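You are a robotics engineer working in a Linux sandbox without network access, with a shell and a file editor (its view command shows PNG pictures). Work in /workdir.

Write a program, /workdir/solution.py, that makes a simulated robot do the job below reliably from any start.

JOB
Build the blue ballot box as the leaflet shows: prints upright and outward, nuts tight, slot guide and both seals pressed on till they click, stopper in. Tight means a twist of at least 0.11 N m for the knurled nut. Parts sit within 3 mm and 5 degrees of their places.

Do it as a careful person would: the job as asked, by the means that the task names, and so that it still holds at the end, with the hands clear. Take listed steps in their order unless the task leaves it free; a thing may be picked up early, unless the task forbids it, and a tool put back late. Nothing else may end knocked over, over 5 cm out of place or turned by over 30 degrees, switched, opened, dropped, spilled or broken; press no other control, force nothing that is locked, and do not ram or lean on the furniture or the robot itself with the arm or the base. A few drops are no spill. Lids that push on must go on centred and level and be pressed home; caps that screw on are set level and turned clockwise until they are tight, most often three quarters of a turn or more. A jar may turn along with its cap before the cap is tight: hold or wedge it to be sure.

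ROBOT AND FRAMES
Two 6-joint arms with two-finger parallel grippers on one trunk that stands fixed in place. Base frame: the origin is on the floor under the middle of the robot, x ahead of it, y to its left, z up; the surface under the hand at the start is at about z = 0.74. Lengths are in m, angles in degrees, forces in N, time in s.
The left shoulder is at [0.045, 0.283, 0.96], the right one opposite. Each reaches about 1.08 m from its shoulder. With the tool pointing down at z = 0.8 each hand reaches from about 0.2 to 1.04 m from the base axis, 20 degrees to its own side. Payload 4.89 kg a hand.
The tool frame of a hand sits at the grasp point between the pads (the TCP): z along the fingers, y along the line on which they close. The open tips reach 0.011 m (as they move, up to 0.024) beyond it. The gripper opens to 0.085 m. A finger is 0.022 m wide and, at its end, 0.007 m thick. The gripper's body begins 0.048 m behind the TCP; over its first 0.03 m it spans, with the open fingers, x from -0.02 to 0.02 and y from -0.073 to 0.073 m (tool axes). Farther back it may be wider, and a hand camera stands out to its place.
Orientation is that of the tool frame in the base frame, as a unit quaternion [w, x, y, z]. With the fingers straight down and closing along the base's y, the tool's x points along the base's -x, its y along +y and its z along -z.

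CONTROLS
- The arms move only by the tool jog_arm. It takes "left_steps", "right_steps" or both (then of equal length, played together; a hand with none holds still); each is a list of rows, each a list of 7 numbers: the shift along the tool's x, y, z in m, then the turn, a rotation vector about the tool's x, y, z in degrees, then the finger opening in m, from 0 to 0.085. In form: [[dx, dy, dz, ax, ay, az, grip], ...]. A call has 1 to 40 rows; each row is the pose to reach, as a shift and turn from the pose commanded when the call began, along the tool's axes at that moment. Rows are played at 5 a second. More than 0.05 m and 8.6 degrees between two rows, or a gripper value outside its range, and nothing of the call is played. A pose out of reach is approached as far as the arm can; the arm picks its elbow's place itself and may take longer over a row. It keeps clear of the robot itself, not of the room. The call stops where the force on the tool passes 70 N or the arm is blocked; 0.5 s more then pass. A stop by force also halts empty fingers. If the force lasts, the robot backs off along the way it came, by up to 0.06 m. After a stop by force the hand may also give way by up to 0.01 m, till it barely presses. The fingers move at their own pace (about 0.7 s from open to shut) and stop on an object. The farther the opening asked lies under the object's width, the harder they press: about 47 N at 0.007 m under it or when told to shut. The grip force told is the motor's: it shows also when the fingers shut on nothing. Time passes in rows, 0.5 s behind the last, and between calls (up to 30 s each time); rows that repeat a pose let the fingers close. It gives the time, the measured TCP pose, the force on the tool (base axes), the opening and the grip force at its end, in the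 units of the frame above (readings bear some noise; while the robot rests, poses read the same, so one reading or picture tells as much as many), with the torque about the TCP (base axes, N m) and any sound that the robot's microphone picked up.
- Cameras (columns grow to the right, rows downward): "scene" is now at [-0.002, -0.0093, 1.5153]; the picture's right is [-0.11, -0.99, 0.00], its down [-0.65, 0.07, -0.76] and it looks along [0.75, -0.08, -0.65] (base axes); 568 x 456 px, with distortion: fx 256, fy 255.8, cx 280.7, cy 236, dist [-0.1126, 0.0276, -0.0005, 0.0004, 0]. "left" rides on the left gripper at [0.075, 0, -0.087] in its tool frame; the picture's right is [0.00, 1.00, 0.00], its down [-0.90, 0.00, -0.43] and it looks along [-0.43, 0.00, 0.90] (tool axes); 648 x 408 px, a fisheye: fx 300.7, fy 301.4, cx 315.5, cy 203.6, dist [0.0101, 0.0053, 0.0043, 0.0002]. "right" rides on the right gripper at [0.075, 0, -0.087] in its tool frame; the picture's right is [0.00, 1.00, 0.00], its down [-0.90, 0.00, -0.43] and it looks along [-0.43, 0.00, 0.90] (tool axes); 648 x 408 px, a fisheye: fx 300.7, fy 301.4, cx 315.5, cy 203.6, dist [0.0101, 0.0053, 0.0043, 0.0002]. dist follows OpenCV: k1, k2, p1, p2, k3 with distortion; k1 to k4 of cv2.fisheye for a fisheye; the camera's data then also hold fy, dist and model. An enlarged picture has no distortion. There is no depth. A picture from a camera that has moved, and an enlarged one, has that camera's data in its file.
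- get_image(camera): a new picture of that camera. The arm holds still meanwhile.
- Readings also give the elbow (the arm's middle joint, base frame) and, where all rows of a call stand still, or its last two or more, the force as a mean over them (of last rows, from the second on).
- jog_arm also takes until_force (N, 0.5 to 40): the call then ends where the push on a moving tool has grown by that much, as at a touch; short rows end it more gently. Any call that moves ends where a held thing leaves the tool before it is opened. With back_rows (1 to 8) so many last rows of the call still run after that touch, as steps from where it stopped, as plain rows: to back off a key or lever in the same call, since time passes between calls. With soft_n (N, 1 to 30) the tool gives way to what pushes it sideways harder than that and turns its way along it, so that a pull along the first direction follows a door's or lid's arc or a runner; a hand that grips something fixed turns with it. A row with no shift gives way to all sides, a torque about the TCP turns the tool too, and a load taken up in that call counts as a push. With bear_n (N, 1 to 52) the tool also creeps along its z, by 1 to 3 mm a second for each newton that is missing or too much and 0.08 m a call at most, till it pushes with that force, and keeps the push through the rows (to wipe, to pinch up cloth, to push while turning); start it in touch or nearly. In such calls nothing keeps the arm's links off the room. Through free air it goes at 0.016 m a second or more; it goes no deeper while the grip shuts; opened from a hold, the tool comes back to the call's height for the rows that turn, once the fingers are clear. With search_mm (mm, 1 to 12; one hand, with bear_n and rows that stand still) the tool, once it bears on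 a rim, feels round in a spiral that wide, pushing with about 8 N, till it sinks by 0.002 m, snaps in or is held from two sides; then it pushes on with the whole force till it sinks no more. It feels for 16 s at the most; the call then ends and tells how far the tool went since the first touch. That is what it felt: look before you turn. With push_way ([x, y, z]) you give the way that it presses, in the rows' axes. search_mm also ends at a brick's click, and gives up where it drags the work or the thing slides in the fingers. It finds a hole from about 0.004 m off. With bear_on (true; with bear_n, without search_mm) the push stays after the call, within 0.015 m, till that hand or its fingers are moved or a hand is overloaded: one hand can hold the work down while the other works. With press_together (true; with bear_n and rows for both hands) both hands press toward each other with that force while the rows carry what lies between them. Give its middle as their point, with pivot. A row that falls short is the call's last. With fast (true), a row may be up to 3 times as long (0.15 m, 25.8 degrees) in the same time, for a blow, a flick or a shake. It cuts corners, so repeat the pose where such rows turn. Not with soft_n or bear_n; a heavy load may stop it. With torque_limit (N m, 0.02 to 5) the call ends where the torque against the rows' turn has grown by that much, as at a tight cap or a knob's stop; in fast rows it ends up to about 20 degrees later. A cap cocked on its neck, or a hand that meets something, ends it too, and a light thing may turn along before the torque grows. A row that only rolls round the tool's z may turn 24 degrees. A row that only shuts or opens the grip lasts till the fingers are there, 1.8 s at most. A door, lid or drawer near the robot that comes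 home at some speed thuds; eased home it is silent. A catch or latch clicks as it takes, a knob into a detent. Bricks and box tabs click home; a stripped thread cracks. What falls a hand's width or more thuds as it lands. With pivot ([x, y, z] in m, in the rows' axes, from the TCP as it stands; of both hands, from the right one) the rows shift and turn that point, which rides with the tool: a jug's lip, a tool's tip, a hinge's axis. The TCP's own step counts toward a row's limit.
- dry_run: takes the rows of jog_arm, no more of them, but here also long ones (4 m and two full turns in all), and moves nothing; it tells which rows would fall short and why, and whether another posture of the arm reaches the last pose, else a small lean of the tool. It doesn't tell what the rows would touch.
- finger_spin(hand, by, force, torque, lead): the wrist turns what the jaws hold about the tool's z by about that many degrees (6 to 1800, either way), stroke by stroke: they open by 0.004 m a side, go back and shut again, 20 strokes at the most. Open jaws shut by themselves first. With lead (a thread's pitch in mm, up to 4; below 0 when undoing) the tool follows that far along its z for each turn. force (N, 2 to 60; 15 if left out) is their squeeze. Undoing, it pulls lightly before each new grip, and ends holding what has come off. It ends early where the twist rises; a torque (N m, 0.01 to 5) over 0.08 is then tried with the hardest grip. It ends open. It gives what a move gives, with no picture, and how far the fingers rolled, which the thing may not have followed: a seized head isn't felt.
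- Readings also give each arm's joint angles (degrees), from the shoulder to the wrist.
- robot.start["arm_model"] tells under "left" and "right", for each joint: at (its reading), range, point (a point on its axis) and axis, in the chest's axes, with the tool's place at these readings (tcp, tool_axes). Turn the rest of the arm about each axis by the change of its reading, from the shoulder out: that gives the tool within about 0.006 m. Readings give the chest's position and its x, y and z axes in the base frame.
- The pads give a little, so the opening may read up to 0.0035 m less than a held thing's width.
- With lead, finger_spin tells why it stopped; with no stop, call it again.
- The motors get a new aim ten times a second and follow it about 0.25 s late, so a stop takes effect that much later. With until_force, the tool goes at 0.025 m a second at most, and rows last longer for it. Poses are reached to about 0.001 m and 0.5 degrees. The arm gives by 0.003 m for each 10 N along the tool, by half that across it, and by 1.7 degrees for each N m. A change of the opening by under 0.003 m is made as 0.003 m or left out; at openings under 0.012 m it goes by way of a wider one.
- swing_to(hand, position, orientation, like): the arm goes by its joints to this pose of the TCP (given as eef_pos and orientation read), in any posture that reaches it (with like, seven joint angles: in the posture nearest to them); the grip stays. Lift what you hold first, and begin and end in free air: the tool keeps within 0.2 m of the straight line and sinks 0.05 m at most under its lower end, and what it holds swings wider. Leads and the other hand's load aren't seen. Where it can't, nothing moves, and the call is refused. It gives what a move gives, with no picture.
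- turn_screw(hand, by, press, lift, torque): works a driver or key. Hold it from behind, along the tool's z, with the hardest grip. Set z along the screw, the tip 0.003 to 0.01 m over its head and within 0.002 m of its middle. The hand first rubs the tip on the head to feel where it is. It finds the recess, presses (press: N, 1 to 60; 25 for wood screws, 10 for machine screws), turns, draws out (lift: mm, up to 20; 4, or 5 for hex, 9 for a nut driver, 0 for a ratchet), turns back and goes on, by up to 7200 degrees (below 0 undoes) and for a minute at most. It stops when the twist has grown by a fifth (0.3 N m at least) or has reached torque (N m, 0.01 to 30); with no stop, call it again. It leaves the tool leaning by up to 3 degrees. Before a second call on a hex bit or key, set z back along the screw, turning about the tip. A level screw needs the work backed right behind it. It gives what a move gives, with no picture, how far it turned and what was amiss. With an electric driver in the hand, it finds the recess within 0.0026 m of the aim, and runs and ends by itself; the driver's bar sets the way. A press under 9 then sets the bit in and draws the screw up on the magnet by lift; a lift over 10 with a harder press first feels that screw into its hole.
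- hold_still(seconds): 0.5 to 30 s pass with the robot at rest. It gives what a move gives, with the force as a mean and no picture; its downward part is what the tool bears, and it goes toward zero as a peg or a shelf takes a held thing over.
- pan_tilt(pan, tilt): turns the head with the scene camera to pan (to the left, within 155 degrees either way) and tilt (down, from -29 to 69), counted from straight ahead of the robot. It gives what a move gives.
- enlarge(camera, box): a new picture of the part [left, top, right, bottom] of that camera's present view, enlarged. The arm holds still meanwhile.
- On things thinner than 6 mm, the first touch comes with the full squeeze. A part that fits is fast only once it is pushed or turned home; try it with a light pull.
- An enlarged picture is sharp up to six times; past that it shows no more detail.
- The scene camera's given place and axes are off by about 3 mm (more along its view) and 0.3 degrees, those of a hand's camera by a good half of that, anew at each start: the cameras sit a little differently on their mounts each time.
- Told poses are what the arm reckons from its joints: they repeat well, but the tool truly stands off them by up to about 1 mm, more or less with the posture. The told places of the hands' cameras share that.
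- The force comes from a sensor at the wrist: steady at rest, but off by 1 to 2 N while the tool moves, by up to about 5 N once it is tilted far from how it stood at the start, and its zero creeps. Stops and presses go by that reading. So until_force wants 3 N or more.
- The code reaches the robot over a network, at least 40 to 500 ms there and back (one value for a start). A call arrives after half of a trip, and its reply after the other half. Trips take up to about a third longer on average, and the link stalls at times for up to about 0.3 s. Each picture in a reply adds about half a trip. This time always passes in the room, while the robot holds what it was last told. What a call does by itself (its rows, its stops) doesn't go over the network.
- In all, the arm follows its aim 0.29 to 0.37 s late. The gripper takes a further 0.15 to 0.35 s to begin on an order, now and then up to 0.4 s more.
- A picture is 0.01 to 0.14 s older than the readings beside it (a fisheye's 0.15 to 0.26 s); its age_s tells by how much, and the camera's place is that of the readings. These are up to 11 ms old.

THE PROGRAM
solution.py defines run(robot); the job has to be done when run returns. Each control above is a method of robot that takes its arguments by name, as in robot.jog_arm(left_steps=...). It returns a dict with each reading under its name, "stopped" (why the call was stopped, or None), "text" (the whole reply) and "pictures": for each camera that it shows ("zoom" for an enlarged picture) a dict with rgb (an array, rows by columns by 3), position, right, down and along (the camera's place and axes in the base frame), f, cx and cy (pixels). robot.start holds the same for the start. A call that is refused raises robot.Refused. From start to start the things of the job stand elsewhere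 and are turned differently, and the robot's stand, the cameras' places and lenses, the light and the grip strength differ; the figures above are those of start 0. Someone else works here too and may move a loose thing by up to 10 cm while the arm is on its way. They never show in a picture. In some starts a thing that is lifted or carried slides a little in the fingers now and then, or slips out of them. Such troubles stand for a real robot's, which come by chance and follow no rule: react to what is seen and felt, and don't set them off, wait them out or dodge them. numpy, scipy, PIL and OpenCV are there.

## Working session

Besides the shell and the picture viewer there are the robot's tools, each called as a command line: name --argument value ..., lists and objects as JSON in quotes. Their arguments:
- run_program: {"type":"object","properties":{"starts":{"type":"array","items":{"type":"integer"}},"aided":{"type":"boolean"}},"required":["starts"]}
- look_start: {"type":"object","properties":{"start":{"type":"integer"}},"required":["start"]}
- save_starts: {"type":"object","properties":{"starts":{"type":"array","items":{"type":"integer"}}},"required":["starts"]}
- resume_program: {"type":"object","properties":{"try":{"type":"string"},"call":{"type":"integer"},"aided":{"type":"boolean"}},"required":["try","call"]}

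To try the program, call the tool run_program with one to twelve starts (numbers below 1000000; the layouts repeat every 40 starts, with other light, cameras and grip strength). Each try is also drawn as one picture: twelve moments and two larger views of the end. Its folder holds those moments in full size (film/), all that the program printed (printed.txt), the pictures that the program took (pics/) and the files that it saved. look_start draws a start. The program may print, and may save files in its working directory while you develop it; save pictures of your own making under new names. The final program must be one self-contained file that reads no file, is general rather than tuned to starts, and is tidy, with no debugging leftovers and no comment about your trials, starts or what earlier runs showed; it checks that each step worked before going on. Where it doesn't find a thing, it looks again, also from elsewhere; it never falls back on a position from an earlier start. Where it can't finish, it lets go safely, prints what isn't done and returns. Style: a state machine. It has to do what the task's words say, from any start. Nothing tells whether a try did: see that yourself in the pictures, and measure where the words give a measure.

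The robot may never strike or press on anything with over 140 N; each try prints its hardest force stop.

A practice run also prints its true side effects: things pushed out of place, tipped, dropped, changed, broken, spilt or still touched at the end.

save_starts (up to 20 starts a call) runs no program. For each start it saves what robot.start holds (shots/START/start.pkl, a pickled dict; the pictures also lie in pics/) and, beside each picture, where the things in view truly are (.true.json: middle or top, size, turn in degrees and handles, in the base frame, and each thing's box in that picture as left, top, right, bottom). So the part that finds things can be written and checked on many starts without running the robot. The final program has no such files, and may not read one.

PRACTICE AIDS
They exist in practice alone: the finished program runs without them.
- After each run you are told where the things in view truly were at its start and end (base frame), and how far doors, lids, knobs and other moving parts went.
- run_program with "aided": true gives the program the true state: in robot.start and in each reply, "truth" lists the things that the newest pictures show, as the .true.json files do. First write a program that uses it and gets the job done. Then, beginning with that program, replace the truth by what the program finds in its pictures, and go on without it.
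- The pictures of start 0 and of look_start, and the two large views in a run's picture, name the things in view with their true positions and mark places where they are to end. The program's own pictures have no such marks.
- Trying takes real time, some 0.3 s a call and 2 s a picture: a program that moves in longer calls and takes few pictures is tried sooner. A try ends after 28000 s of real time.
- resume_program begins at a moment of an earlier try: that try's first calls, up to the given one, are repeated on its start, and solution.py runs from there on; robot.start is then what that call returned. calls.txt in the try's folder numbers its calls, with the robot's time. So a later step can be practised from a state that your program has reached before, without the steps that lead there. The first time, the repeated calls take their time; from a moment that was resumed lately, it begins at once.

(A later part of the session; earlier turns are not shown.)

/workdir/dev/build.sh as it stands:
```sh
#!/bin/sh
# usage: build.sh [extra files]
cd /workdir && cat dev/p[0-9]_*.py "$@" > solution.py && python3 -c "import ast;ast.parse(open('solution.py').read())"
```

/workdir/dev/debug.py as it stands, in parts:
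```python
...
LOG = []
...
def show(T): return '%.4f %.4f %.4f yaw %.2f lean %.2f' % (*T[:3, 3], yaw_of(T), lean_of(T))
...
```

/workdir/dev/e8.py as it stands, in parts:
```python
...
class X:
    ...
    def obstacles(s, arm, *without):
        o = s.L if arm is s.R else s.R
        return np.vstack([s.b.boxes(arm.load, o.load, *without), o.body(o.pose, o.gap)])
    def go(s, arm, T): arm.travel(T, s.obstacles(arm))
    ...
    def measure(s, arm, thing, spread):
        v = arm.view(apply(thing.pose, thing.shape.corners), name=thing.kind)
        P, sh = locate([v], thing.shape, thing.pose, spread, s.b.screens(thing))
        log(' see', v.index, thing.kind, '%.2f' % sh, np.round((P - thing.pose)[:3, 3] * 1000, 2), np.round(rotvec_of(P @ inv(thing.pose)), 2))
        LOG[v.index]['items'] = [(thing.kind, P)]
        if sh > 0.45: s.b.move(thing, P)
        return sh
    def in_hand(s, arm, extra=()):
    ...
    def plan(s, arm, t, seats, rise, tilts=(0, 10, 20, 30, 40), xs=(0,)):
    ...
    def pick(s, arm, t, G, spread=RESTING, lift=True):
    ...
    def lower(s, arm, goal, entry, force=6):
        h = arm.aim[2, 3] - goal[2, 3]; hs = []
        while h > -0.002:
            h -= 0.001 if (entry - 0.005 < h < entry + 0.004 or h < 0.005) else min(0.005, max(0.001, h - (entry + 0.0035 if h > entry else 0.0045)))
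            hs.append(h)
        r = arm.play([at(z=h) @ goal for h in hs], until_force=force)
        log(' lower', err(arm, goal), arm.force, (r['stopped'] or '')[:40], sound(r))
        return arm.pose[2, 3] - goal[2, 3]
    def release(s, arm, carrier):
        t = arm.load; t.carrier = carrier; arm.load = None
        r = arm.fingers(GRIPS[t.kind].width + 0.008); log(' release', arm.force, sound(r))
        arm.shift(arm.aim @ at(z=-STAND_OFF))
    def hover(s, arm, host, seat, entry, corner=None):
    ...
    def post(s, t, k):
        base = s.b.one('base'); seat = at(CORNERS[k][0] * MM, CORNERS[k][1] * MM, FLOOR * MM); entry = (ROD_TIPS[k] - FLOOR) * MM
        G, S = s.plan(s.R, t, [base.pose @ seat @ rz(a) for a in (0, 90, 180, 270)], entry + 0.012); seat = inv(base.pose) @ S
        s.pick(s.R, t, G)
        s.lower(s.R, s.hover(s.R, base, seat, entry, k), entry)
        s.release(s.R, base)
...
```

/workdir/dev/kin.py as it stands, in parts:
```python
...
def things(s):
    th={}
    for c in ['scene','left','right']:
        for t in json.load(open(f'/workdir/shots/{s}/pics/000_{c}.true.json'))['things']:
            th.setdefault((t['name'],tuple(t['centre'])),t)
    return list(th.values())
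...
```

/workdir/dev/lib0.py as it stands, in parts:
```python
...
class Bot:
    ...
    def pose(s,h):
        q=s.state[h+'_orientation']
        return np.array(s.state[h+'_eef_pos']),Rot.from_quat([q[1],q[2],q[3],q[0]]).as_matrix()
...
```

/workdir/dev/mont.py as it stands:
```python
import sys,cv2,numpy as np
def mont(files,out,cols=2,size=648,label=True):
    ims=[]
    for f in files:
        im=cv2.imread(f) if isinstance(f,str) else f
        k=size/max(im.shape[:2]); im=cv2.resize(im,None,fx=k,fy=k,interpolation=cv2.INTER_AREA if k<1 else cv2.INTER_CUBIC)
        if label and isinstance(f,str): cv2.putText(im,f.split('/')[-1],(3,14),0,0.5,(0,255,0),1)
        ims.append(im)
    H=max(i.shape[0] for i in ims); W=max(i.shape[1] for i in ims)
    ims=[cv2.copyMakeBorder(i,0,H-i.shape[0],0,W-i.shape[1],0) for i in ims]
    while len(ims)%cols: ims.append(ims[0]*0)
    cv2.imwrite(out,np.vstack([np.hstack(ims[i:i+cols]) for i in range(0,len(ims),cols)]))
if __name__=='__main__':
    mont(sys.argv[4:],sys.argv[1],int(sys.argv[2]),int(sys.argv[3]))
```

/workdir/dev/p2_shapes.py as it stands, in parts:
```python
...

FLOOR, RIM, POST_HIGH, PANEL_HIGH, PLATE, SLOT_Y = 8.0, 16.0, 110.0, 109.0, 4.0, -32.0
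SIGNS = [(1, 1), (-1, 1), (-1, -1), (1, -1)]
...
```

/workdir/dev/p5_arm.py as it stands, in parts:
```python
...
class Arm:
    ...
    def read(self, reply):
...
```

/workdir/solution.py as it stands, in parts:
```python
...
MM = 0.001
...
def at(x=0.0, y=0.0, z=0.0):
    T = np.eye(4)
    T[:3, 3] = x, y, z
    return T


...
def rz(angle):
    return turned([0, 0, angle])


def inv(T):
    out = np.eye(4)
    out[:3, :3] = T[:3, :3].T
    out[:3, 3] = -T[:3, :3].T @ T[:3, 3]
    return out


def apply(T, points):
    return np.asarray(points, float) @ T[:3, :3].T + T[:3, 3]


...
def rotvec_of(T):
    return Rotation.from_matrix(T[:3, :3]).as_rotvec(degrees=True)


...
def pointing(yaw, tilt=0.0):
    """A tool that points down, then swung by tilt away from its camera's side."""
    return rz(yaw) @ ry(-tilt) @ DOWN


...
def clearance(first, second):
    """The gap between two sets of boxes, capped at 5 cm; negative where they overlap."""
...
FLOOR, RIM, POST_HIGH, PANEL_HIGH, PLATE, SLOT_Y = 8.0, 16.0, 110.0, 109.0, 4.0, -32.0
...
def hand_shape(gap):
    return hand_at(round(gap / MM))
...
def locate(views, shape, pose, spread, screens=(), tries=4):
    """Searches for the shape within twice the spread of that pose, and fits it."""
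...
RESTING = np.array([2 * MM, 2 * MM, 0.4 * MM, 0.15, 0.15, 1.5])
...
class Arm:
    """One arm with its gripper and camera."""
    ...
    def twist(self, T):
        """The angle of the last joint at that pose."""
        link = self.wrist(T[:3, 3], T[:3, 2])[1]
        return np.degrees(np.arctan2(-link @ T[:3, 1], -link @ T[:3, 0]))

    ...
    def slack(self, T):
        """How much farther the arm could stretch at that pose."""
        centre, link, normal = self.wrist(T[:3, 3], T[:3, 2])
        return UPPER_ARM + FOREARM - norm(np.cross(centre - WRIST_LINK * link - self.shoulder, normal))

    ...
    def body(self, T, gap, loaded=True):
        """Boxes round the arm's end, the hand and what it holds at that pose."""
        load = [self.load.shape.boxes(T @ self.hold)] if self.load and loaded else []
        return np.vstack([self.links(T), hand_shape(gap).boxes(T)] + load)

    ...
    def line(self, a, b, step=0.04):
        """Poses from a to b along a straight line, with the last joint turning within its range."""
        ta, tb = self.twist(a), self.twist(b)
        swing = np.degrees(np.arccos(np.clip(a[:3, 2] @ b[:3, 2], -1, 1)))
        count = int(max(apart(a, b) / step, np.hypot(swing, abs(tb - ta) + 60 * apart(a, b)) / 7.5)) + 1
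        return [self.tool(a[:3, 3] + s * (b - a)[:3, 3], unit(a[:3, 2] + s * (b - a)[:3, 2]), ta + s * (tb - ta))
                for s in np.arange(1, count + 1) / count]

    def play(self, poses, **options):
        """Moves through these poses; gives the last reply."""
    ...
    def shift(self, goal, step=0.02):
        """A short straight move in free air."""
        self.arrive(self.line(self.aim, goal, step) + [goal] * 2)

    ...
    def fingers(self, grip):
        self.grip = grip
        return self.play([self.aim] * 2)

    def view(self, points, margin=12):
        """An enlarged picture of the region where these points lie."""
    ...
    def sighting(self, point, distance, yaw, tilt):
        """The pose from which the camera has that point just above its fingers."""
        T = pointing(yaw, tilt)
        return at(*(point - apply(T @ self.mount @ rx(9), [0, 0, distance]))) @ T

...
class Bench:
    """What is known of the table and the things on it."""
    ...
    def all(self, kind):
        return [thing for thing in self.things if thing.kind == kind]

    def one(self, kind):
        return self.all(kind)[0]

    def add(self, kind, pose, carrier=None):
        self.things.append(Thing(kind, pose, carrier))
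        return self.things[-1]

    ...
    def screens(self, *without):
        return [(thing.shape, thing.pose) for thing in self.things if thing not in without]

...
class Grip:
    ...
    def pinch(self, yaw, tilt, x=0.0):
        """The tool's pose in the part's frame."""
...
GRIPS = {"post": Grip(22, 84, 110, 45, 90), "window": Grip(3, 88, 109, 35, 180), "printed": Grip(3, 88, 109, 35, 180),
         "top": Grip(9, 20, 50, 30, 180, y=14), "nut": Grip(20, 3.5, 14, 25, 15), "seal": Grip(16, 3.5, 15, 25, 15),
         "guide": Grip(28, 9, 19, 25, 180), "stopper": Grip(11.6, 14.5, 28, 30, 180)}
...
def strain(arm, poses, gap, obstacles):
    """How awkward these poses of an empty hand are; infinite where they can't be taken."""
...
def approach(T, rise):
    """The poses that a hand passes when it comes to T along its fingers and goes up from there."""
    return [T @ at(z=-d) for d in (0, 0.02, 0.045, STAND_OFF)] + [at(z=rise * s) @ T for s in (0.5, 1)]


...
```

```bash
cd /workdir; cat dev/e8.py dev/debug.py dev/tools.py
```

```text
def log(*a): print(*a, flush=True)
class X:
    def __init__(s, robot):
        s.robot = robot; s.R, s.L = Arm(robot, 'right'), Arm(robot, 'left'); s.b = Bench()
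    def obstacles(s, arm, *without):
        o = s.L if arm is s.R else s.R
        return np.vstack([s.b.boxes(arm.load, o.load, *without), o.body(o.pose, o.gap)])
    def go(s, arm, T): arm.travel(T, s.obstacles(arm))
    def park(s, arm): s.go(arm, at(0.45, 0.5 * arm.side, 1.05) @ DOWN)
    def survey(s):
        views = []
        for arm, spots in ((s.L, [(0.72, 0.22), (0.93, 0.22), (0.93, 0.04), (0.72, 0.04)]), (s.R, [(0.72, -0.62), (0.93, -0.62), (0.93, -0.38), (0.72, -0.38), (0.72, -0.15), (0.93, -0.15)])):
            for k, (x, y) in enumerate(spots):
                s.go(arm, arm.sighting(np.array([x, y, TABLE]), 0.42, 0, -5 if x < 0.8 else 8))
                if k == 0: log('cal', arm.calibrate())
                views.append(arm.view(np.array([[x + i * 0.15, y + j * 0.17, TABLE] for i, j in SIGNS]), name='survey'))
            if arm is s.L: s.park(arm)
        log('missing', s.b.survey(views), s.b.edge)
    def measure(s, arm, thing, spread):
        v = arm.view(apply(thing.pose, thing.shape.corners), name=thing.kind)
        P, sh = locate([v], thing.shape, thing.pose, spread, s.b.screens(thing))
        log(' see', v.index, thing.kind, '%.2f' % sh, np.round((P - thing.pose)[:3, 3] * 1000, 2), np.round(rotvec_of(P @ inv(thing.pose)), 2))
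        LOG[v.index]['items'] = [(thing.kind, P)]
        if sh > 0.45: s.b.move(thing, P)
        return sh
    def in_hand(s, arm, extra=()):
        t = arm.load
        v = arm.view(np.vstack([apply(t.pose, t.shape.corners), *extra]), name='held ' + t.kind)
        pivot = at(z=0.014); sh_ = t.shape.moved(inv(pivot) @ arm.hold)
        P, sh = locate([v], sh_, arm.pose @ pivot, [1.2 * MM, 0.4 * MM, 1.2 * MM, 0.4, 2.5, 0.4], s.b.screens(t))
        d = inv(arm.pose @ pivot) @ P
        log(' held', v.index, t.kind, '%.2f' % sh, np.round(d[:3, 3] * 1000, 2), np.round(rotvec_of(d), 2), 'gap', arm.gap)
        if sh > 0.45: arm.hold = pivot @ d @ inv(pivot) @ arm.hold; t.pose = arm.pose @ arm.hold
        LOG[v.index]['items'] = [(t.kind, t.pose)]
        return v
    def plan(s, arm, t, seats, rise, tilts=(0, 10, 20, 30, 40), xs=(0,)):
        g = GRIPS[t.kind]; ob = s.obstacles(arm, t); best = (np.inf,)
        for tilt in tilts:
          for x in xs:
            for yaw in g.turns:
                G = g.pinch(yaw, tilt, x)
                c = tilt / 30 + abs(x) * 10 + strain(arm, approach(t.pose @ G, g.lift), g.width + 0.014, ob)
                for S in seats if c < best[0] else ():
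                    d = c + strain(arm, approach(S @ G, rise), g.width + 0.008, ob)
                    if d < best[0]: best = (d, G, S, (yaw, tilt, x))
        log('plan', t.kind, round(best[0], 2), best[3:])
        return best[1], best[2]
    def pick(s, arm, t, G, spread=RESTING, lift=True):
        g = GRIPS[t.kind]; arm.grip = g.width + 0.014
        s.go(arm, t.pose @ G @ at(z=-STAND_OFF))
        if spread is not None: s.measure(arm, t, spread)
        T = t.pose @ G
        arm.play(arm.line(arm.aim, T @ at(z=-0.035)) + [T @ at(z=-0.035)])
        r = arm.play(arm.line(arm.aim, T, 0.005) + [T], until_force=6)
        r = arm.fingers(0.0)
        log(' grip', err(arm, T), arm.gap, arm.force, r['stopped'])
        arm.load, arm.hold, t.carrier = t, inv(arm.pose) @ t.pose, None
        arm.hold[1, 3] = inv(G)[1, 3]
        if lift: arm.shift(at(z=g.lift) @ arm.aim, 0.01)
    def lower(s, arm, goal, entry, force=6):
        h = arm.aim[2, 3] - goal[2, 3]; hs = []
        while h > -0.002:
            h -= 0.001 if (entry - 0.005 < h < entry + 0.004 or h < 0.005) else min(0.005, max(0.001, h - (entry + 0.0035 if h > entry else 0.0045)))
            hs.append(h)
        r = arm.play([at(z=h) @ goal for h in hs], until_force=force)
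        log(' lower', err(arm, goal), arm.force, (r['stopped'] or '')[:40], sound(r))
        return arm.pose[2, 3] - goal[2, 3]
    def release(s, arm, carrier):
        t = arm.load; t.carrier = carrier; arm.load = None
        r = arm.fingers(GRIPS[t.kind].width + 0.008); log(' release', arm.force, sound(r))
        arm.shift(arm.aim @ at(z=-STAND_OFF))
    def hover(s, arm, host, seat, entry, corner=None):
        t = arm.load
        goal = lambda: host.pose @ seat @ inv(arm.hold)
        s.go(arm, at(z=entry + 0.012) @ goal())
        s.measure(arm, host, RESTING * [.5, .5, .7, 1, 1, .4])
        for k in range(2):
            extra = [] if corner is None else [apply(host.pose, rod(corner, ROD_TIPS[corner] - 15).points)]
            v = s.in_hand(arm, extra)
            if corner is not None:
                tip = Shape([rod(corner, ROD_TIPS[corner] - 14)])
                P, sh = locate([v], tip, host.pose, [.7 * MM, .7 * MM, .2 * MM, .01, .01, .01], s.b.screens(host))
                log('  tip %.2f' % sh, np.round((P - host.pose)[:3, 3] * 1000, 2)); LOG[v.index]['items'].append((host.kind, P))
                if sh > 0.5: s.b.move(host, P)
            H = at(z=entry + 0.012) @ goal(); d = apart(H, arm.pose); a = angle_between(H, arm.pose)
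            arm.aim = arm.pose; arm.shift(H); log('  hover', err(arm, H))
            if d < 0.002 and a < 1: break
        return goal()
    def post(s, t, k):
        base = s.b.one('base'); seat = at(CORNERS[k][0] * MM, CORNERS[k][1] * MM, FLOOR * MM); entry = (ROD_TIPS[k] - FLOOR) * MM
        G, S = s.plan(s.R, t, [base.pose @ seat @ rz(a) for a in (0, 90, 180, 270)], entry + 0.012); seat = inv(base.pose) @ S
        s.pick(s.R, t, G)
        s.lower(s.R, s.hover(s.R, base, seat, entry, k), entry)
        s.release(s.R, base)
def sound(r): return [l for l in r['text'].split('\n') if 'sound' in l or 'heard' in l or 'click' in l]

def run(robot):
    s = X(robot)
    try:
        s.survey()
        for t in s.b.things: log(t.kind, show(t.pose))
        for k, t in enumerate(sorted(s.b.all('post'), key=lambda t: t.pose[1, 3])): s.post(t, k)
    finally: dump()


# ---- development only
import pickle
LOG = []
_view = Arm.view
def _logged(self, points, *a, name=None, **k):
    v = _view(self, points, *a, **k)
    LOG.append(dict(name=name, hand=self.name, tool=self.pose.copy(), gap=self.gap, camera=v.camera.copy(), fix=self.mount_error.copy(),
                    f=v.f, cx=v.centre[0], cy=v.centre[1], jpg=cv2.imencode('.png', v.rgb.astype(np.uint8))[1]))
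    v.index = len(LOG) - 1
    return v
Arm.view = _logged
def dump(): pickle.dump(LOG, open('log.pkl', 'wb'))
def show(T): return '%.4f %.4f %.4f yaw %.2f lean %.2f' % (*T[:3, 3], yaw_of(T), lean_of(T))
def err(arm, goal):
    return np.round(np.concatenate([(arm.pose - goal)[:3, 3] * 1000, rotvec_of(arm.pose @ inv(goal))]), 2)
np.set_printoptions(precision=4, suppress=True, linewidth=200)
import pickle,sys,numpy as np,cv2,time
np.set_printoptions(precision=4,suppress=True,linewidth=200)
import glob
for f in sorted(glob.glob('/workdir/dev/p[0-9]_*.py')): exec(compile(open(f).read(),f,'exec'))
def load(run,name='log.pkl'): return pickle.load(open(glob.glob(f'/workdir/runs/{run}*/{name}')[0],'rb'))
def told(p):
    T=np.eye(4); R=np.stack([p['right'],p['down'],p['along']],1); u,s,v=np.linalg.svd(R); T[:3,:3]=u@v; T[:3,3]=p['position']; return T
def draw(view,items,gain=1.4,scale=1,crop=None,pad=25):
    im=np.clip(view.rgb[...,::-1]*gain,0,255).astype(np.uint8)
    uvs=[view.project(apply(T,outline(view,s,T,[(a,b) for a,b in items if b is not T],spacing=6.0/scale)[0])) for s,T in items]
    o=np.zeros(2)
    if crop and len(np.vstack(uvs)):
        a=np.vstack(uvs); o=np.maximum(a.min(0)-pad,0).astype(int); h=(a.max(0)+pad).astype(int); im=im[o[1]:h[1],o[0]:h[0]]
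    im=cv2.resize(im,None,fx=scale,fy=scale,interpolation=cv2.INTER_CUBIC)
    for uv in uvs:
        for u,v in (uv-o+0.5)*scale-0.5: cv2.circle(im,(int(u*16),int(v*16)),12,(0,255,0),-1,cv2.LINE_AA,4)
    return im
def show(T): return '%.4f %.4f %.4f yaw %.2f lean %.2f'%(*T[:3,3],yaw_of(T),lean_of(T))
sys.path.insert(0,'/workdir/dev')
from mont import mont
from kin import things
def view_of(e,fix=None):
    cam=e['camera'] if fix is None else e['tool']@fix@inv(e['fix'])@inv(e['tool'])@e['camera']
    v=View(dict(rgb=cv2.imdecode(e['jpg'],1),f=e['f'],cx=e['cx'],cy=e['cy']),cam); v.screens=[(hand_shape(e['gap']),e['tool'])]; v.tool=e['tool']; return v
def truth(s,name):
    return [at(t['centre'][0],t['centre'][1],t['foot_top_z'][0])@rz(t['yaw']) for t in things(s) if name in t['name']]
def fit_dims(views,make,q0,pose,spread,reach=(6,5,3,2),qs=2.0,screens=()):
    from scipy.optimize import least_squares
    from scipy.spatial import cKDTree
    names=list(q0); q=np.array([q0[k] for k in names],float); spread=np.array(spread,float)
    mk=lambda q: make(**dict(zip(names,q)))
    P0=pose; pose,sh=locate(views,mk(q),pose,spread,screens); q00=q.copy()
    ds=np.zeros((len(views),3))
    for span in reach:
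        G=[]
        for v,d in zip(views,ds):
            T=at(*d*MM)@pose; pts,ways=outline(v,mk(q),T,screens); uv,n=across(v,T,pts,ways); o=edge_offsets(v,uv,n,span); ok=np.isfinite(o)
            G.append((uv[ok]+n[ok]*o[ok,None],n[ok],uv[ok]))
        def res(x):
            s=mk(x[:len(q)]); P=pose@nudge(x[len(q):len(q)+6]*spread); r=[(x[:len(q)]-q00)/qs]
            off=inv(P0)@P; r.append(np.r_[off[:3,3],rotvec_of(off)]/spread)
            D=x[len(q)+6:].reshape(-1,3); r.append(D.ravel()/0.15)
            for v,(g,n,u0),d in zip(views,G,D):
                T=at(*d*MM)@P; eye=apply(inv(T),v.eye); pieces=[k.edges(eye) for k in s.solids]+[(l[:-1],l[1:]) for l in s.lines]
                a,b=(v.project(apply(T,np.vstack(p))) for p in zip(*pieces)); e=b-a; ln=norm(e)+1e-9; e=e/ln[:,None]
                t=np.clip(((u0[:,None]-a)*e).sum(2),0,ln); foot=a+e*t[...,None]; dist=norm(u0[:,None]-foot)+20*np.abs(n@e.T); k=dist.argmin(1)
                m=e[k][:,::-1]*[1,-1]; m*=np.sign((m*n).sum(1))[:,None]; z=((a[k]-g)*m).sum(1)/(0.25*span); r.append(0.5*np.sign(z)*np.sqrt(np.log1p(z*z)))
            return np.concatenate(r)
        o=least_squares(res,np.r_[q,np.zeros(6),ds.ravel()],diff_step=None,x_scale=1.0,jac=lambda x:(lambda r0:np.stack([(res(x+0.02*d)-r0)/0.02 for d in np.eye(len(x))],1))(res(x)),max_nfev=8)
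        q=o.x[:len(q)]; pose=pose@nudge(o.x[len(q):len(q)+6]*spread); ds=o.x[len(q)+6:].reshape(-1,3)
    print({k:round(float(x),2) for k,x in zip(names,q)},show(pose),'shares',[round(refine([v],mk(q),at(*d*MM)@pose,[1e-4]*3+[.01]*3,screens,2)[1],2) for v,d in zip(views,ds)],ds.round(2).tolist())
    return [draw(v,[(mk(q),at(*d*MM)@pose)],crop=True) for v,d in zip(views,ds)]
class Rb: pass
def fixes(L,s):
    Rb.start=pickle.load(open(f'/workdir/shots/{s%40}/start.pkl','rb')); fix={}
    for e in L[:2]:
        a=Arm(Rb,e['hand']); a.pose=e['tool']; a.view=lambda p,e=e: view_of(e); a.calibrate(); fix[e['hand']]=a.mount_error
    return fix
```

```bash
cd /workdir; git add dev >/dev/null 2>&1; git -c user.name=me -c user.email=me@x commit -qm "dev state" ; ls runs/011_start36 runs/011_start36/film; cat runs/011_start36/printed.txt; tail -30 runs/011_start36/calls.txt | cut -c1-220; cat dev/kin.py | head -60; cat dev/mont.py
```

```text
runs/011_start36:
calls.txt
film
film.png
log.pkl
pics
printed.txt
solution.py

runs/011_start36/film:
00_0s.png
01_11s.png
02_24s.png
03_62s.png
04_79s.png
05_92s.png
06_106s.png
07_122s.png
08_136s.png
09_160s.png
10_181s.png
11_202s.png
cal True
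cal True
missing [] 0.5920000000000001
base 0.7812 -0.1088 0.7400 yaw 90.36 lean 0.04
top 0.8868 -0.3559 0.7403 yaw -87.16 lean 0.01
rack 0.8906 0.1388 0.7398 yaw -87.27 lean 0.03
post 0.7538 0.1030 0.7496 yaw 4.32 lean 0.07
post 0.7490 0.1590 0.7498 yaw 4.52 lean 0.01
post 0.7400 0.2705 0.7498 yaw 4.50 lean 0.26
post 0.7446 0.2146 0.7499 yaw 4.35 lean 0.08
guide 0.7309 -0.3860 0.7400 yaw 86.38 lean 0.01
stopper 0.7160 -0.6166 0.7491 yaw 97.30 lean 88.74
stand 0.7381 -0.5345 0.7400 yaw 99.92 lean 0.01
seal 0.6644 -0.5064 0.7398 yaw 90.00 lean 0.00
seal 0.8527 -0.5407 0.7399 yaw -179.99 lean 0.01
nut 0.6669 -0.1989 0.7400 yaw -0.00 lean 0.00
nut 0.9094 -0.1736 0.7400 yaw 0.00 lean 0.01
nut 0.6501 -0.5729 0.7400 yaw 0.00 lean 0.00
nut 0.6734 -0.2846 0.7399 yaw 0.00 lean 0.00
window 0.8367 0.1362 0.7478 yaw -87.27 lean 0.03
window 0.8726 0.1379 0.7478 yaw -87.27 lean 0.03
printed 0.9086 0.1396 0.7478 yaw -87.27 lean 0.03
printed 0.9445 0.1413 0.7478 yaw -87.27 lean 0.03
holder 0.7420 0.1855 0.7403 yaw 94.65 lean 0.02
plan post 2.06 ((0, 0, 0),)
 see 12 post 0.93 [-0.76  0.38  0.88] [0.1  0.04 0.2 ]
 grip [-0.3  -0.78 -0.05 -0.19 -0.1   0.07] 0.0221 [ 0.15 -0.16  0.82] None
 see 13 base 0.90 [-0.06  0.28 -0.07] [ 0.06  0.01 -0.11]
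 held 14 post 0.91 [ 0.08  0.33 -0.03] [-0.25 -0.02 -0.02] gap 0.0221
  tip 0.00 [0. 0. 0.]
  hover [-0.23  0.59 -0.13  0.02 -0.33  0.16]
 lower [ 0.07  0.29  2.47  0.02 -0.33  0.16] [0.6 0.4 1.2] stopped in row 5 (right hand): the force []
 release [0.37 0.27 0.8 ] []
plan post 0.42 ((0, 10, 0),)
 see 15 post 0.95 [-0.27 -0.06  0.86] [ 0.11  0.02 -0.01]
 grip [ 0.92 -0.11 -0.11 -0.03  0.12 -0.14] 0.0221 [0.09 0.18 1.17] None
 see 16 base 0.91 [-0.04 -0.1   0.04] [-0.03 -0.03  0.14]
 held 17 post 0.91 [ 0.56 -0.28  0.31] [-0.16  0.05  0.03] gap 0.0221
  tip 0.00 [0. 0. 0.]
  hover [ 0.55  0.42  0.23 -0.12  0.28 -0.04]
 lower [ 0.05  0.12  2.63 -0.22 -0.07 -0.16] [0.3 0.4 1.2] stopped in row 20 (right hand): the forc []
 release [0.43 0.26 0.5 ] []
plan post 2.71 ((0, 20, 0),)
 see 18 post 0.95 [-0.28  0.25  0.57] [0.15 0.02 0.14]
 grip [ 0.21 -0.1   0.84 -0.04  0.05 -0.06] 0.0221 [ 0.05 -0.3   1.01] None
 see 19 base 0.92 [-0.21 -0.18  0.07] [-0.01  0.03 -0.12]
 held 20 post 0.93 [-0.1  -0.08 -0.77] [-0.23  0.02  0.13] gap 0.0221
  tip 0.27 [-0.45 -0.44 -0.02]
  hover [ 0.27 -0.3   0.04  0.27  0.12  0.33]
 lower [0.87 0.4  3.14 0.16 0.01 0.31] [ 0.  -0.2  1.7] stopped in row 5 (right hand): the force []
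 release [0.03 0.01 1.07] []
plan post 1.29 ((0, 30, 0),)
 see 21 post 0.94 [-0.28  0.35  0.71] [-0.18 -0.    0.04]
 grip [ 0.49 -0.13  0.85  0.24 -0.07  0.06] 0.0221 [-0.46 -0.42  1.03] None
 see 22 base 0.96 [ 0.9  -0.1   0.01] [ 0.   -0.01  0.06]
 held 23 post 0.92 [ 0.17 -0.47 -0.03] [-0.07  0.05  0.05] gap 0.0221
  tip 0.43 [-0.38  0.22  0.01]
  hover [-0.28  0.26  0.09  0.15  0.18  0.12]
 lower [0.42 0.06 2.39 0.15 0.03 0.08] [-0.1  0.4  0.5] stopped in row 20 (right hand): the forc []
 release [-0.03  0.11  0.2 ] []
53 128.4 s jog_arm
54 128.7 s enlarge
55 131.2 s jog_arm
56 133.8 s jog_arm
57 135.7 s jog_arm
58 138.0 s jog_arm
59 142.9 s jog_arm
60 143.2 s enlarge
61 144.1 s enlarge
62 147.1 s jog_arm
63 152.0 s jog_arm
64 156.9 s jog_arm
65 158.7 s jog_arm
66 160.4 s jog_arm
67 162.5 s jog_arm
68 166.4 s jog_arm
69 166.7 s enlarge
70 169.4 s jog_arm
71 172.1 s jog_arm
72 174.0 s jog_arm
73 176.3 s jog_arm
74 181.3 s jog_arm
75 183.8 s jog_arm
76 184.1 s enlarge
77 185.0 s enlarge
78 188.1 s jog_arm
79 193.0 s jog_arm
80 198.3 s jog_arm
81 200.0 s jog_arm
82 202.1 s jog_arm
import numpy as np, json
from lib0 import *
def stretch(h,p,R):
    sy=0.42 if h=='left' else -0.42
    z=R[:,2]; W=np.array(p)-0.242*z-np.array([0.06,sy,0.96])
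    d=np.hypot(W[0],W[1]); a=np.arctan2(W[1],W[0])+np.sign(sy)*np.arcsin(0.134/d)
    r=np.array([np.cos(a),np.sin(a),0]); zr,zz=z@r,z[2]; n=np.hypot(zr,zz)
    a6=np.array([-zz,zr])/n
    w=np.array([W@r,W[2]])-0.1*a6
    return np.linalg.norm(w)
def things(s):
    th={}
    for c in ['scene','left','right']:
        for t in json.load(open(f'/workdir/shots/{s}/pics/000_{c}.true.json'))['things']:
            th.setdefault((t['name'],tuple(t['centre'])),t)
    return list(th.values())
if __name__=='__main__':
  for s in range(40):
    T=things(s); out=[]
    for t in [t for t in T if t['name']=='printed panel']:
        yaw=t['yaw']; c=np.array(t['centre']); u=rz(yaw)@[1,0,0]
        row=[]
        for off,tilt,roll in[(0,0,0),(0.025,0,0),(0.06,0,0),(0.06,30,0),(0.06,45,0),(0.07,60,0),(0.06,0,4),(0.06,30,4)]:
            p=c-off*u; p[2]=0.857+0.03
            R=rz(yaw)@rx(roll)@ry(-tilt)@DOWN
            row.append(int(1000*(stretch('left',p,R)-0.817)))
        out.append(row)
    t=[t for t in T if 'top' in t['name']][0]; p=np.array(t['handles'][0])+[0,0,0.015]
    b=T[0]
    print(s,out,'top',int(1000*(stretch('right',p,DOWN)-0.817)),t['yaw'])
import sys,cv2,numpy as np
def mont(files,out,cols=2,size=648,label=True):
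    ims=[]
    for f in files:
        im=cv2.imread(f) if isinstance(f,str) else f
        k=size/max(im.shape[:2]); im=cv2.resize(im,None,fx=k,fy=k,interpolation=cv2.INTER_AREA if k<1 else cv2.INTER_CUBIC)
        if label and isinstance(f,str): cv2.putText(im,f.split('/')[-1],(3,14),0,0.5,(0,255,0),1)
        ims.append(im)
    H=max(i.shape[0] for i in ims); W=max(i.shape[1] for i in ims)
    ims=[cv2.copyMakeBorder(i,0,H-i.shape[0],0,W-i.shape[1],0) for i in ims]
    while len(ims)%cols: ims.append(ims[0]*0)
    cv2.imwrite(out,np.vstack([np.hstack(ims[i:i+cols]) for i in range(0,len(ims),cols)]))
if __name__=='__main__':
    mont(sys.argv[4:],sys.argv[1],int(sys.argv[2]),int(sys.argv[3]))bash: git: command not found
```

View /workdir/start0/pics/000_scene.png

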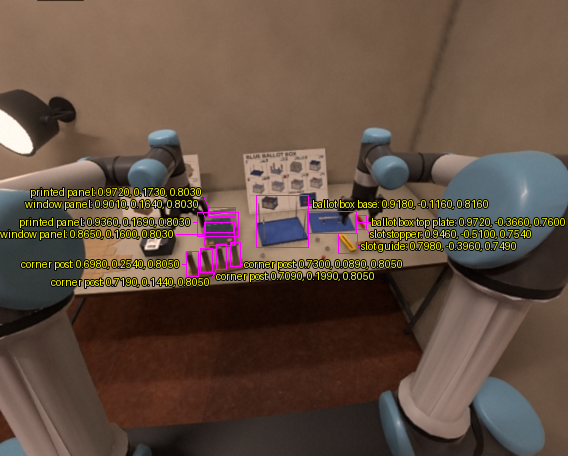

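View /workdir/runs/011_start36/film/11_202s.png

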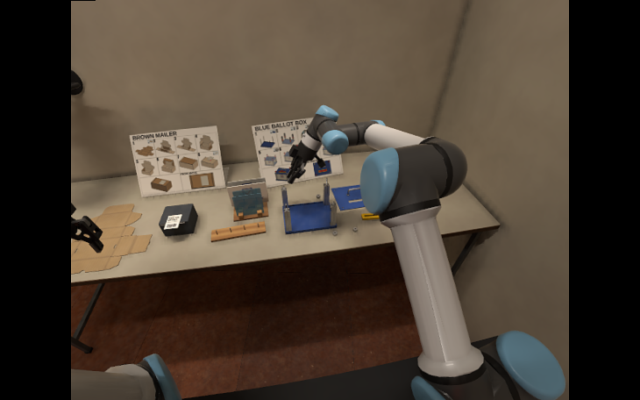

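```bash
cd /workdir; mkdir -p bak; cp -r dev bak/dev_0350; cat > /tmp/a.py <<'E'
exec(open('/workdir/dev/tools.py').read())
for s in range(40):
    T=things(s)
    b=[t for t in T if 'base' in t['name']][0]; tp=[t for t in T if 'top plate' in t['name']][0]
    w=sorted([t for t in T if 'panel' in t['name']],key=lambda t:t['centre'][0]); p=sorted([t for t in T if 'post' in t['name']],key=lambda t:t['centre'][1])
    f=lambda t:'%.2f,%.2f'%tuple(t['centre'][:2])
    print(s,'base',f(b),int(b['yaw']),'top',f(tp),int(tp['yaw']),'pan',f(w[0]),f(w[-1]),int(w[0]['yaw']),'posts',f(p[0]),f(p[-1]))
E
python3 /tmp/a.py; ls /workdir/shots/0 /workdir/shots/0/pics; ls /workdir
```

```text
0 base 0.92,-0.12 -83 top 0.97,-0.37 89 pan 0.86,0.16 0.97,0.17 -83 posts 0.73,0.09 0.70,0.25
1 base 0.88,-0.18 65 top 0.98,-0.49 -75 pan 0.85,0.06 0.95,0.06 -91 posts 0.75,0.06 0.72,0.22
2 base 0.88,-0.22 118 top 1.03,-0.58 -99 pan 0.84,0.07 0.95,0.07 -89 posts 0.76,-0.01 0.77,0.15
3 base 0.79,-0.10 21 top 0.88,-0.41 -90 pan 0.83,0.17 0.93,0.19 -84 posts 0.65,0.07 0.70,0.23
4 base 0.87,-0.12 -82 top 0.99,-0.50 112 pan 0.79,0.16 0.89,0.13 -109 posts 0.67,-0.01 0.69,0.16
5 base 0.80,-0.18 -90 top 0.93,-0.56 91 pan 0.81,0.03 0.91,0.08 -65 posts 0.68,0.02 0.65,0.18
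6 base 0.82,-0.13 90 top 0.94,-0.39 -165 pan 0.84,0.12 0.94,0.16 -66 posts 0.68,0.10 0.72,0.27
7 base 0.89,-0.09 -85 top 0.95,-0.41 1 pan 0.81,0.15 0.92,0.18 -75 posts 0.69,0.00 0.70,0.17
8 base 0.78,-0.14 -96 top 0.93,-0.43 -96 pan 0.81,0.08 0.92,0.08 -91 posts 0.69,0.06 0.68,0.23
9 base 0.82,-0.13 74 top 0.93,-0.40 -102 pan 0.77,0.12 0.88,0.12 -91 posts 0.65,0.05 0.66,0.22
10 base 0.81,-0.18 -60 top 0.88,-0.53 93 pan 0.82,0.08 0.93,0.06 -99 posts 0.70,0.01 0.71,0.18
11 base 0.83,-0.26 85 top 0.93,-0.64 98 pan 0.81,0.03 0.90,-0.01 -117 posts 0.68,-0.05 0.69,0.12
12 base 0.70,-0.17 -96 top 0.93,-0.48 -106 pan 0.79,0.06 0.89,0.11 -63 posts 0.67,0.02 0.67,0.19
13 base 0.84,-0.25 -178 top 0.93,-0.57 -96 pan 0.83,-0.04 0.94,-0.01 -76 posts 0.71,-0.09 0.71,0.08
14 base 0.82,-0.16 -88 top 0.89,-0.40 -96 pan 0.83,0.12 0.92,0.18 -55 posts 0.71,0.07 0.65,0.23
15 base 0.83,-0.14 110 top 0.88,-0.39 -92 pan 0.83,0.13 0.94,0.13 -87 posts 0.67,0.04 0.65,0.21
16 base 0.87,-0.18 -101 top 0.99,-0.48 113 pan 0.81,0.04 0.91,0.09 -64 posts 0.68,-0.10 0.64,0.06
17 base 0.79,-0.17 -93 top 0.90,-0.40 -87 pan 0.78,0.05 0.89,0.05 -92 posts 0.70,0.02 0.71,0.19
18 base 0.85,-0.14 -34 top 0.94,-0.40 -85 pan 0.81,0.13 0.92,0.14 -87 posts 0.67,-0.06 0.65,0.11
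19 base 0.81,-0.14 -92 top 0.86,-0.40 -93 pan 0.83,0.14 0.92,0.19 -62 posts 0.71,0.08 0.72,0.24
20 base 0.81,-0.10 175 top 0.89,-0.36 -78 pan 0.84,0.11 0.95,0.11 -90 posts 0.71,0.06 0.72,0.23
21 base 0.83,-0.14 -79 top 0.88,-0.41 -102 pan 0.82,0.15 0.93,0.17 -83 posts 0.71,0.10 0.74,0.26
22 base 0.78,-0.10 -97 top 0.92,-0.41 -96 pan 0.80,0.12 0.90,0.13 -85 posts 0.67,0.07 0.65,0.24
23 base 0.78,-0.12 85 top 0.96,-0.51 -152 pan 0.82,0.09 0.92,0.10 -85 posts 0.72,0.06 0.67,0.22
24 base 0.86,-0.13 88 top 0.87,-0.45 -90 pan 0.83,0.12 0.94,0.13 -84 posts 0.72,-0.10 0.68,0.06
25 base 0.79,-0.22 -97 top 0.96,-0.59 -16 pan 0.86,0.02 0.95,0.07 -62 posts 0.70,-0.03 0.73,0.14
26 base 0.91,-0.12 -158 top 0.97,-0.37 -87 pan 0.87,0.14 0.97,0.15 -80 posts 0.73,0.07 0.75,0.23
27 base 0.87,-0.13 -114 top 1.01,-0.48 18 pan 0.83,0.19 0.94,0.16 -108 posts 0.67,0.05 0.66,0.22
28 base 0.85,-0.18 175 top 0.98,-0.58 -4 pan 0.81,0.02 0.90,0.07 -61 posts 0.69,-0.14 0.65,0.03
29 base 0.88,-0.07 -175 top 0.90,-0.45 -87 pan 0.83,0.20 0.94,0.16 -111 posts 0.70,0.06 0.65,0.22
30 base 0.85,-0.12 -12 top 0.91,-0.50 -98 pan 0.78,0.10 0.89,0.08 -99 posts 0.67,0.08 0.67,0.25
31 base 0.80,-0.18 8 top 0.89,-0.48 -86 pan 0.83,0.06 0.93,0.10 -71 posts 0.73,0.00 0.72,0.17
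32 base 0.88,-0.18 91 top 0.96,-0.52 -86 pan 0.86,0.05 0.97,0.06 -86 posts 0.72,0.00 0.76,0.16
33 base 0.88,-0.16 -77 top 0.96,-0.49 -89 pan 0.89,0.12 1.00,0.13 -87 posts 0.77,0.06 0.76,0.23
34 base 0.79,-0.22 -94 top 0.87,-0.51 90 pan 0.77,-0.01 0.88,0.01 -78 posts 0.66,-0.01 0.65,0.16
35 base 0.85,-0.10 -169 top 0.86,-0.42 91 pan 0.79,0.13 0.90,0.11 -101 posts 0.65,0.07 0.66,0.24
36 base 0.78,-0.11 -90 top 0.89,-0.36 -87 pan 0.84,0.14 0.94,0.14 -87 posts 0.75,0.10 0.74,0.27
37 base 0.87,-0.15 49 top 0.90,-0.49 -81 pan 0.81,0.13 0.92,0.11 -101 posts 0.67,-0.00 0.69,0.17
38 base 0.83,-0.17 176 top 0.90,-0.45 -86 pan 0.79,0.09 0.89,0.14 -63 posts 0.66,0.01 0.64,0.18
39 base 0.85,-0.04 1 top 0.86,-0.43 93 pan 0.81,0.18 0.91,0.14 -113 posts 0.67,0.10 0.68,0.27
/workdir/shots/0:
pics
start.pkl

/workdir/shots/0/pics:
000_left.json
000_left.png
000_left.true.json
000_right.json
000_right.png
000_right.true.json
000_scene.json
000_scene.png
000_scene.true.json
bak
dev
pics
runs
shots
solution.py
start0
tmp
```

```bash
cd /workdir; sed -i 's/^FLOOR, RIM, POST_HIGH, PANEL_HIGH, PLATE, SLOT_Y = 8.0,/FLOOR, RIM, POST_HIGH, PANEL_HIGH, PLATE, SLOT_Y = 10.0,/' dev/p2_shapes.py; cat > /tmp/a.py <<'E'
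exec(open('/workdir/dev/tools.py').read())
print([t for t in things(0) if 'panel' in t['name']][:3])
for s in range(40):
    T=things(s)
    w=sorted([t for t in T if 'panel' in t['name']],key=lambda t:t['centre'][0])
    if len(set(round(t['yaw']) for t in w))>1 or [t['name'][0] for t in w]!=list('wwpp'): print(s,[(t['name'][0],t['yaw']) for t in w])
print(sorted(set(t['name'] for s in range(40) for t in things(s))))
E
python3 /tmp/a.py
```

```text
[{'name': 'window panel', 'centre': [0.865, 0.16, 0.803], 'size': [0.116, 0.003, 0.109], 'yaw': -83.0, 'tilt': 0, 'foot_top_z': [0.748, 0.857], 'box': [204, 222, 234, 245]}, {'name': 'window panel', 'centre': [0.901, 0.164, 0.803], 'size': [0.116, 0.003, 0.109], 'yaw': -83.0, 'tilt': 0, 'foot_top_z': [0.748, 0.857], 'box': [205, 217, 233, 232]}, {'name': 'printed panel', 'centre': [0.936, 0.169, 0.803], 'size': [0.166, 0.003, 0.109], 'yaw': -83.0, 'tilt': 0, 'foot_top_z': [0.748, 0.857], 'box': [197, 212, 238, 236]}]
['ballot box base', 'ballot box top plate', 'corner post', 'knurled nut', 'printed panel', 'red seal', 'slot guide', 'slot stopper', 'window panel']
```

```bash
cd /workdir; cat >> dev/debug.py <<'E'

def log(*a): print(*a, flush=True)
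class Spy:
    """Counts calls and keeps every reply's text."""
    def __init__(s, robot, n=0): s.r, s.n, s.Refused, s.start, s.texts = robot, n, robot.Refused, robot.start, []
    def __getattr__(s, name):
        def call(**k):
            r = getattr(s.r, name)(**k)
            if name != 'dry_run': s.n += 1
            s.texts.append('%d %s %s\n%s\n' % (s.n, name, {a: b for a, b in k.items() if not a.endswith('steps')}, r['text']))
            return r
        return call
    def dump(s): open('texts.txt', 'w').write('\n'.join(s.texts))
def state_of(bench, arms, n):
    T = bench.things; ix = lambda t: None if t is None else T.index(t)
    return dict(n=n, edge=bench.edge, things=[dict(t.__dict__, shape=None, carrier=ix(t.carrier)) for t in T],
                arms=[dict(a.__dict__, robot=None, load=ix(a.load), lens=dict(a.lens, rgb=np.zeros(a.lens['rgb'].shape, np.uint8))) for a in arms])
def checkpoint(name, bench, arms, spy):
    import zlib
    open('cp_%s.bin' % name, 'wb').write(zlib.compress(pickle.dumps(state_of(bench, arms, spy.n))))
    log('== checkpoint', name, 'call', spy.n)
def restore(blob, spy):
    import zlib, base64
    S = pickle.loads(zlib.decompress(base64.b64decode(blob))); b = Bench(); b.edge = S['edge']; spy.n = S['n']
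    for d in S['things']:
        t = b.add(d['kind'], d['pose']); t.__dict__.update(d, shape=t.shape)
    for t in b.things: t.carrier = None if t.carrier is None else b.things[t.carrier]
    arms = []
    for d in S['arms']:
        a = Arm.__new__(Arm); a.__dict__.update(d, robot=spy, load=None if d['load'] is None else b.things[d['load']]); arms.append(a)
    return b, arms
RESUME = None
E
cat > dev/resume.sh <<'E'
#!/bin/sh
# usage: resume.sh run name  -> appends the checkpoint to solution.py
cd /workdir; f=$(ls runs/$1*/cp_$2.bin | head -1); echo "RESUME = ('$2', '$(base64 -w0 $f)')" >> solution.py; grep -h "checkpoint $2 " $(dirname $f)/printed.txt
E
chmod +x dev/resume.sh
python3 - <<'E'
s=open('/workdir/dev/e8.py').read()
s=s[:s.index('def sound(r)')].replace("def log(*a): print(*a, flush=True)\n","")
s=s.replace("s.robot = robot; s.R, s.L = Arm(robot, 'right'), Arm(robot, 'left'); s.b = Bench()","""s.robot = robot
        if RESUME: s.b, (s.R, s.L) = restore(RESUME[1], robot)
        else: s.R, s.L = Arm(robot, 'right'), Arm(robot, 'left'); s.b = Bench()""")
s=s.replace("seat, entry, k), entry)","seat, entry), entry)")
s+='''
    def panel(s, t, k):
        L, R = s.L, s.R; g = GRIPS[t.kind]; half = t.shape.high[0]; base = s.b.one('base')
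        G = g.pinch(0, 40, 0.014 - half)
        log('left strain', strain(L, approach(t.pose @ G, g.lift), 0.017, s.obstacles(L, t)), L.slack(t.pose @ G), L.twist(t.pose @ G))
        s.pick(L, t, G, RESTING * [0.5, 0.5, 1, 2, 1, 0.5])
        s.in_hand(L)
        H = at(0.66, 0.05, 0.92) @ rz(-90)
        s.go(L, H @ inv(L.hold))
        s.go(R, R.sighting(apply(t.pose, [0, 0, 0.055]), 0.2, 10, 45))
        v = R.view(apply(t.pose, t.shape.corners), name='face'); v.screens.append((hand_shape(L.gap), L.pose))
        P, sh = locate([v], t.shape, t.pose, [1.5 * MM, 1 * MM, 1.5 * MM, 0.5, 1.5, 0.5]); LOG[v.index]['items'] = [(t.kind, P)]
        log(' face', v.index, '%.2f' % sh, np.round((inv(t.pose) @ P)[:3, 3] * 1000, 2), np.round(rotvec_of(inv(t.pose) @ P), 2))
        if sh > 0.5: t.pose = P; L.hold = inv(L.pose) @ P
        G = g.pinch(180, 0, half - 0.055); R.grip = 0.02
        log('room', clearance(R.body(t.pose @ G, 0.02), L.body(L.pose, L.gap, False)))
        s.go(R, t.pose @ G @ at(z=-0.04))
        v = R.view(apply(t.pose, t.shape.corners), name='edge'); v.screens.append((hand_shape(L.gap), L.pose))
        P, sh = locate([v], t.shape, t.pose, [1 * MM, 1 * MM, 0.5 * MM, 0.5, 0.5, 0.5]); LOG[v.index]['items'] = [(t.kind, P)]
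        log(' edge', v.index, '%.2f' % sh, np.round((inv(t.pose) @ P)[:3, 3] * 1000, 2), np.round(rotvec_of(inv(t.pose) @ P), 2))
        if sh > 0.5: t.pose = P; L.hold = inv(L.pose) @ P
        T = t.pose @ G
        r = R.play(R.line(R.aim, T, 0.005) + [T], until_force=6)
        r = R.fingers(0.0); log(' both', R.gap, R.force, r['left_contact_force'], r['stopped'])
        L.load = None; r = L.fingers(0.02); R.read(r); R.load, R.hold = t, inv(R.pose) @ t.pose; R.hold[1, 3] = 0
        L.shift(L.aim @ at(z=-0.08))
        s.go(L, at(0.6, 0.35, 1.05) @ pointing(-90, 40))
        s.in_hand(R)
        seat = rz(90 * k) @ at(0, -(65 if k % 2 == 0 else 90) * MM, FLOOR * MM)
        log('seat strain', strain(R, approach(base.pose @ seat @ inv(R.hold), 0.125), 0.011, s.obstacles(R)), R.twist(base.pose @ seat @ inv(R.hold)))
        s.lower(R, s.hover(R, base, seat, 0.11), 0.11)
        s.release(R, base)
    def top(s):
        base = s.b.one('base'); t = s.b.one('top'); entry = 0.0324
        G, S = s.plan(s.R, t, [base.pose @ at(z=0.12) @ rz(a) for a in (0, 180)], entry + 0.012); seat = inv(base.pose) @ S
        s.pick(s.R, t, G)
        s.lower(s.R, s.hover(s.R, base, seat, entry), entry)
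        s.release(s.R, base)
        s.measure(s.R, t, RESTING * [.5, .5, 3, 3, 3, .5]); log(show(inv(base.pose) @ t.pose))
def sound(r): return [l for l in r['text'].split('\\n') if 'sound' in l or 'heard' in l or 'click' in l]

def run(robot):
    robot = Spy(robot); s = X(robot)
    def posts():
        for k, t in enumerate(sorted(s.b.all('post'), key=lambda t: t.pose[1, 3])): s.post(t, k)
    steps = [('survey', s.survey), ('posts', posts), ('w1', lambda: s.panel(s.b.all('window')[0], 1)), ('w2', lambda: s.panel(s.b.all('window')[1], 3)),
             ('p1', lambda: s.panel(s.b.all('printed')[0], 0)), ('p2', lambda: s.panel(s.b.all('printed')[1], 2)), ('top', s.top)]
    first = [n for n, f in steps].index(RESUME[0]) + 1 if RESUME else 0
    try:
        for name, f in steps[first:]:
            f(); checkpoint(name, s.b, [s.R, s.L], robot)
    finally: dump(); robot.dump()
'''
open('/workdir/dev/e9.py','w').write(s)
E
dev/build.sh dev/debug.py dev/e9.py
```

```text
(no output)
```

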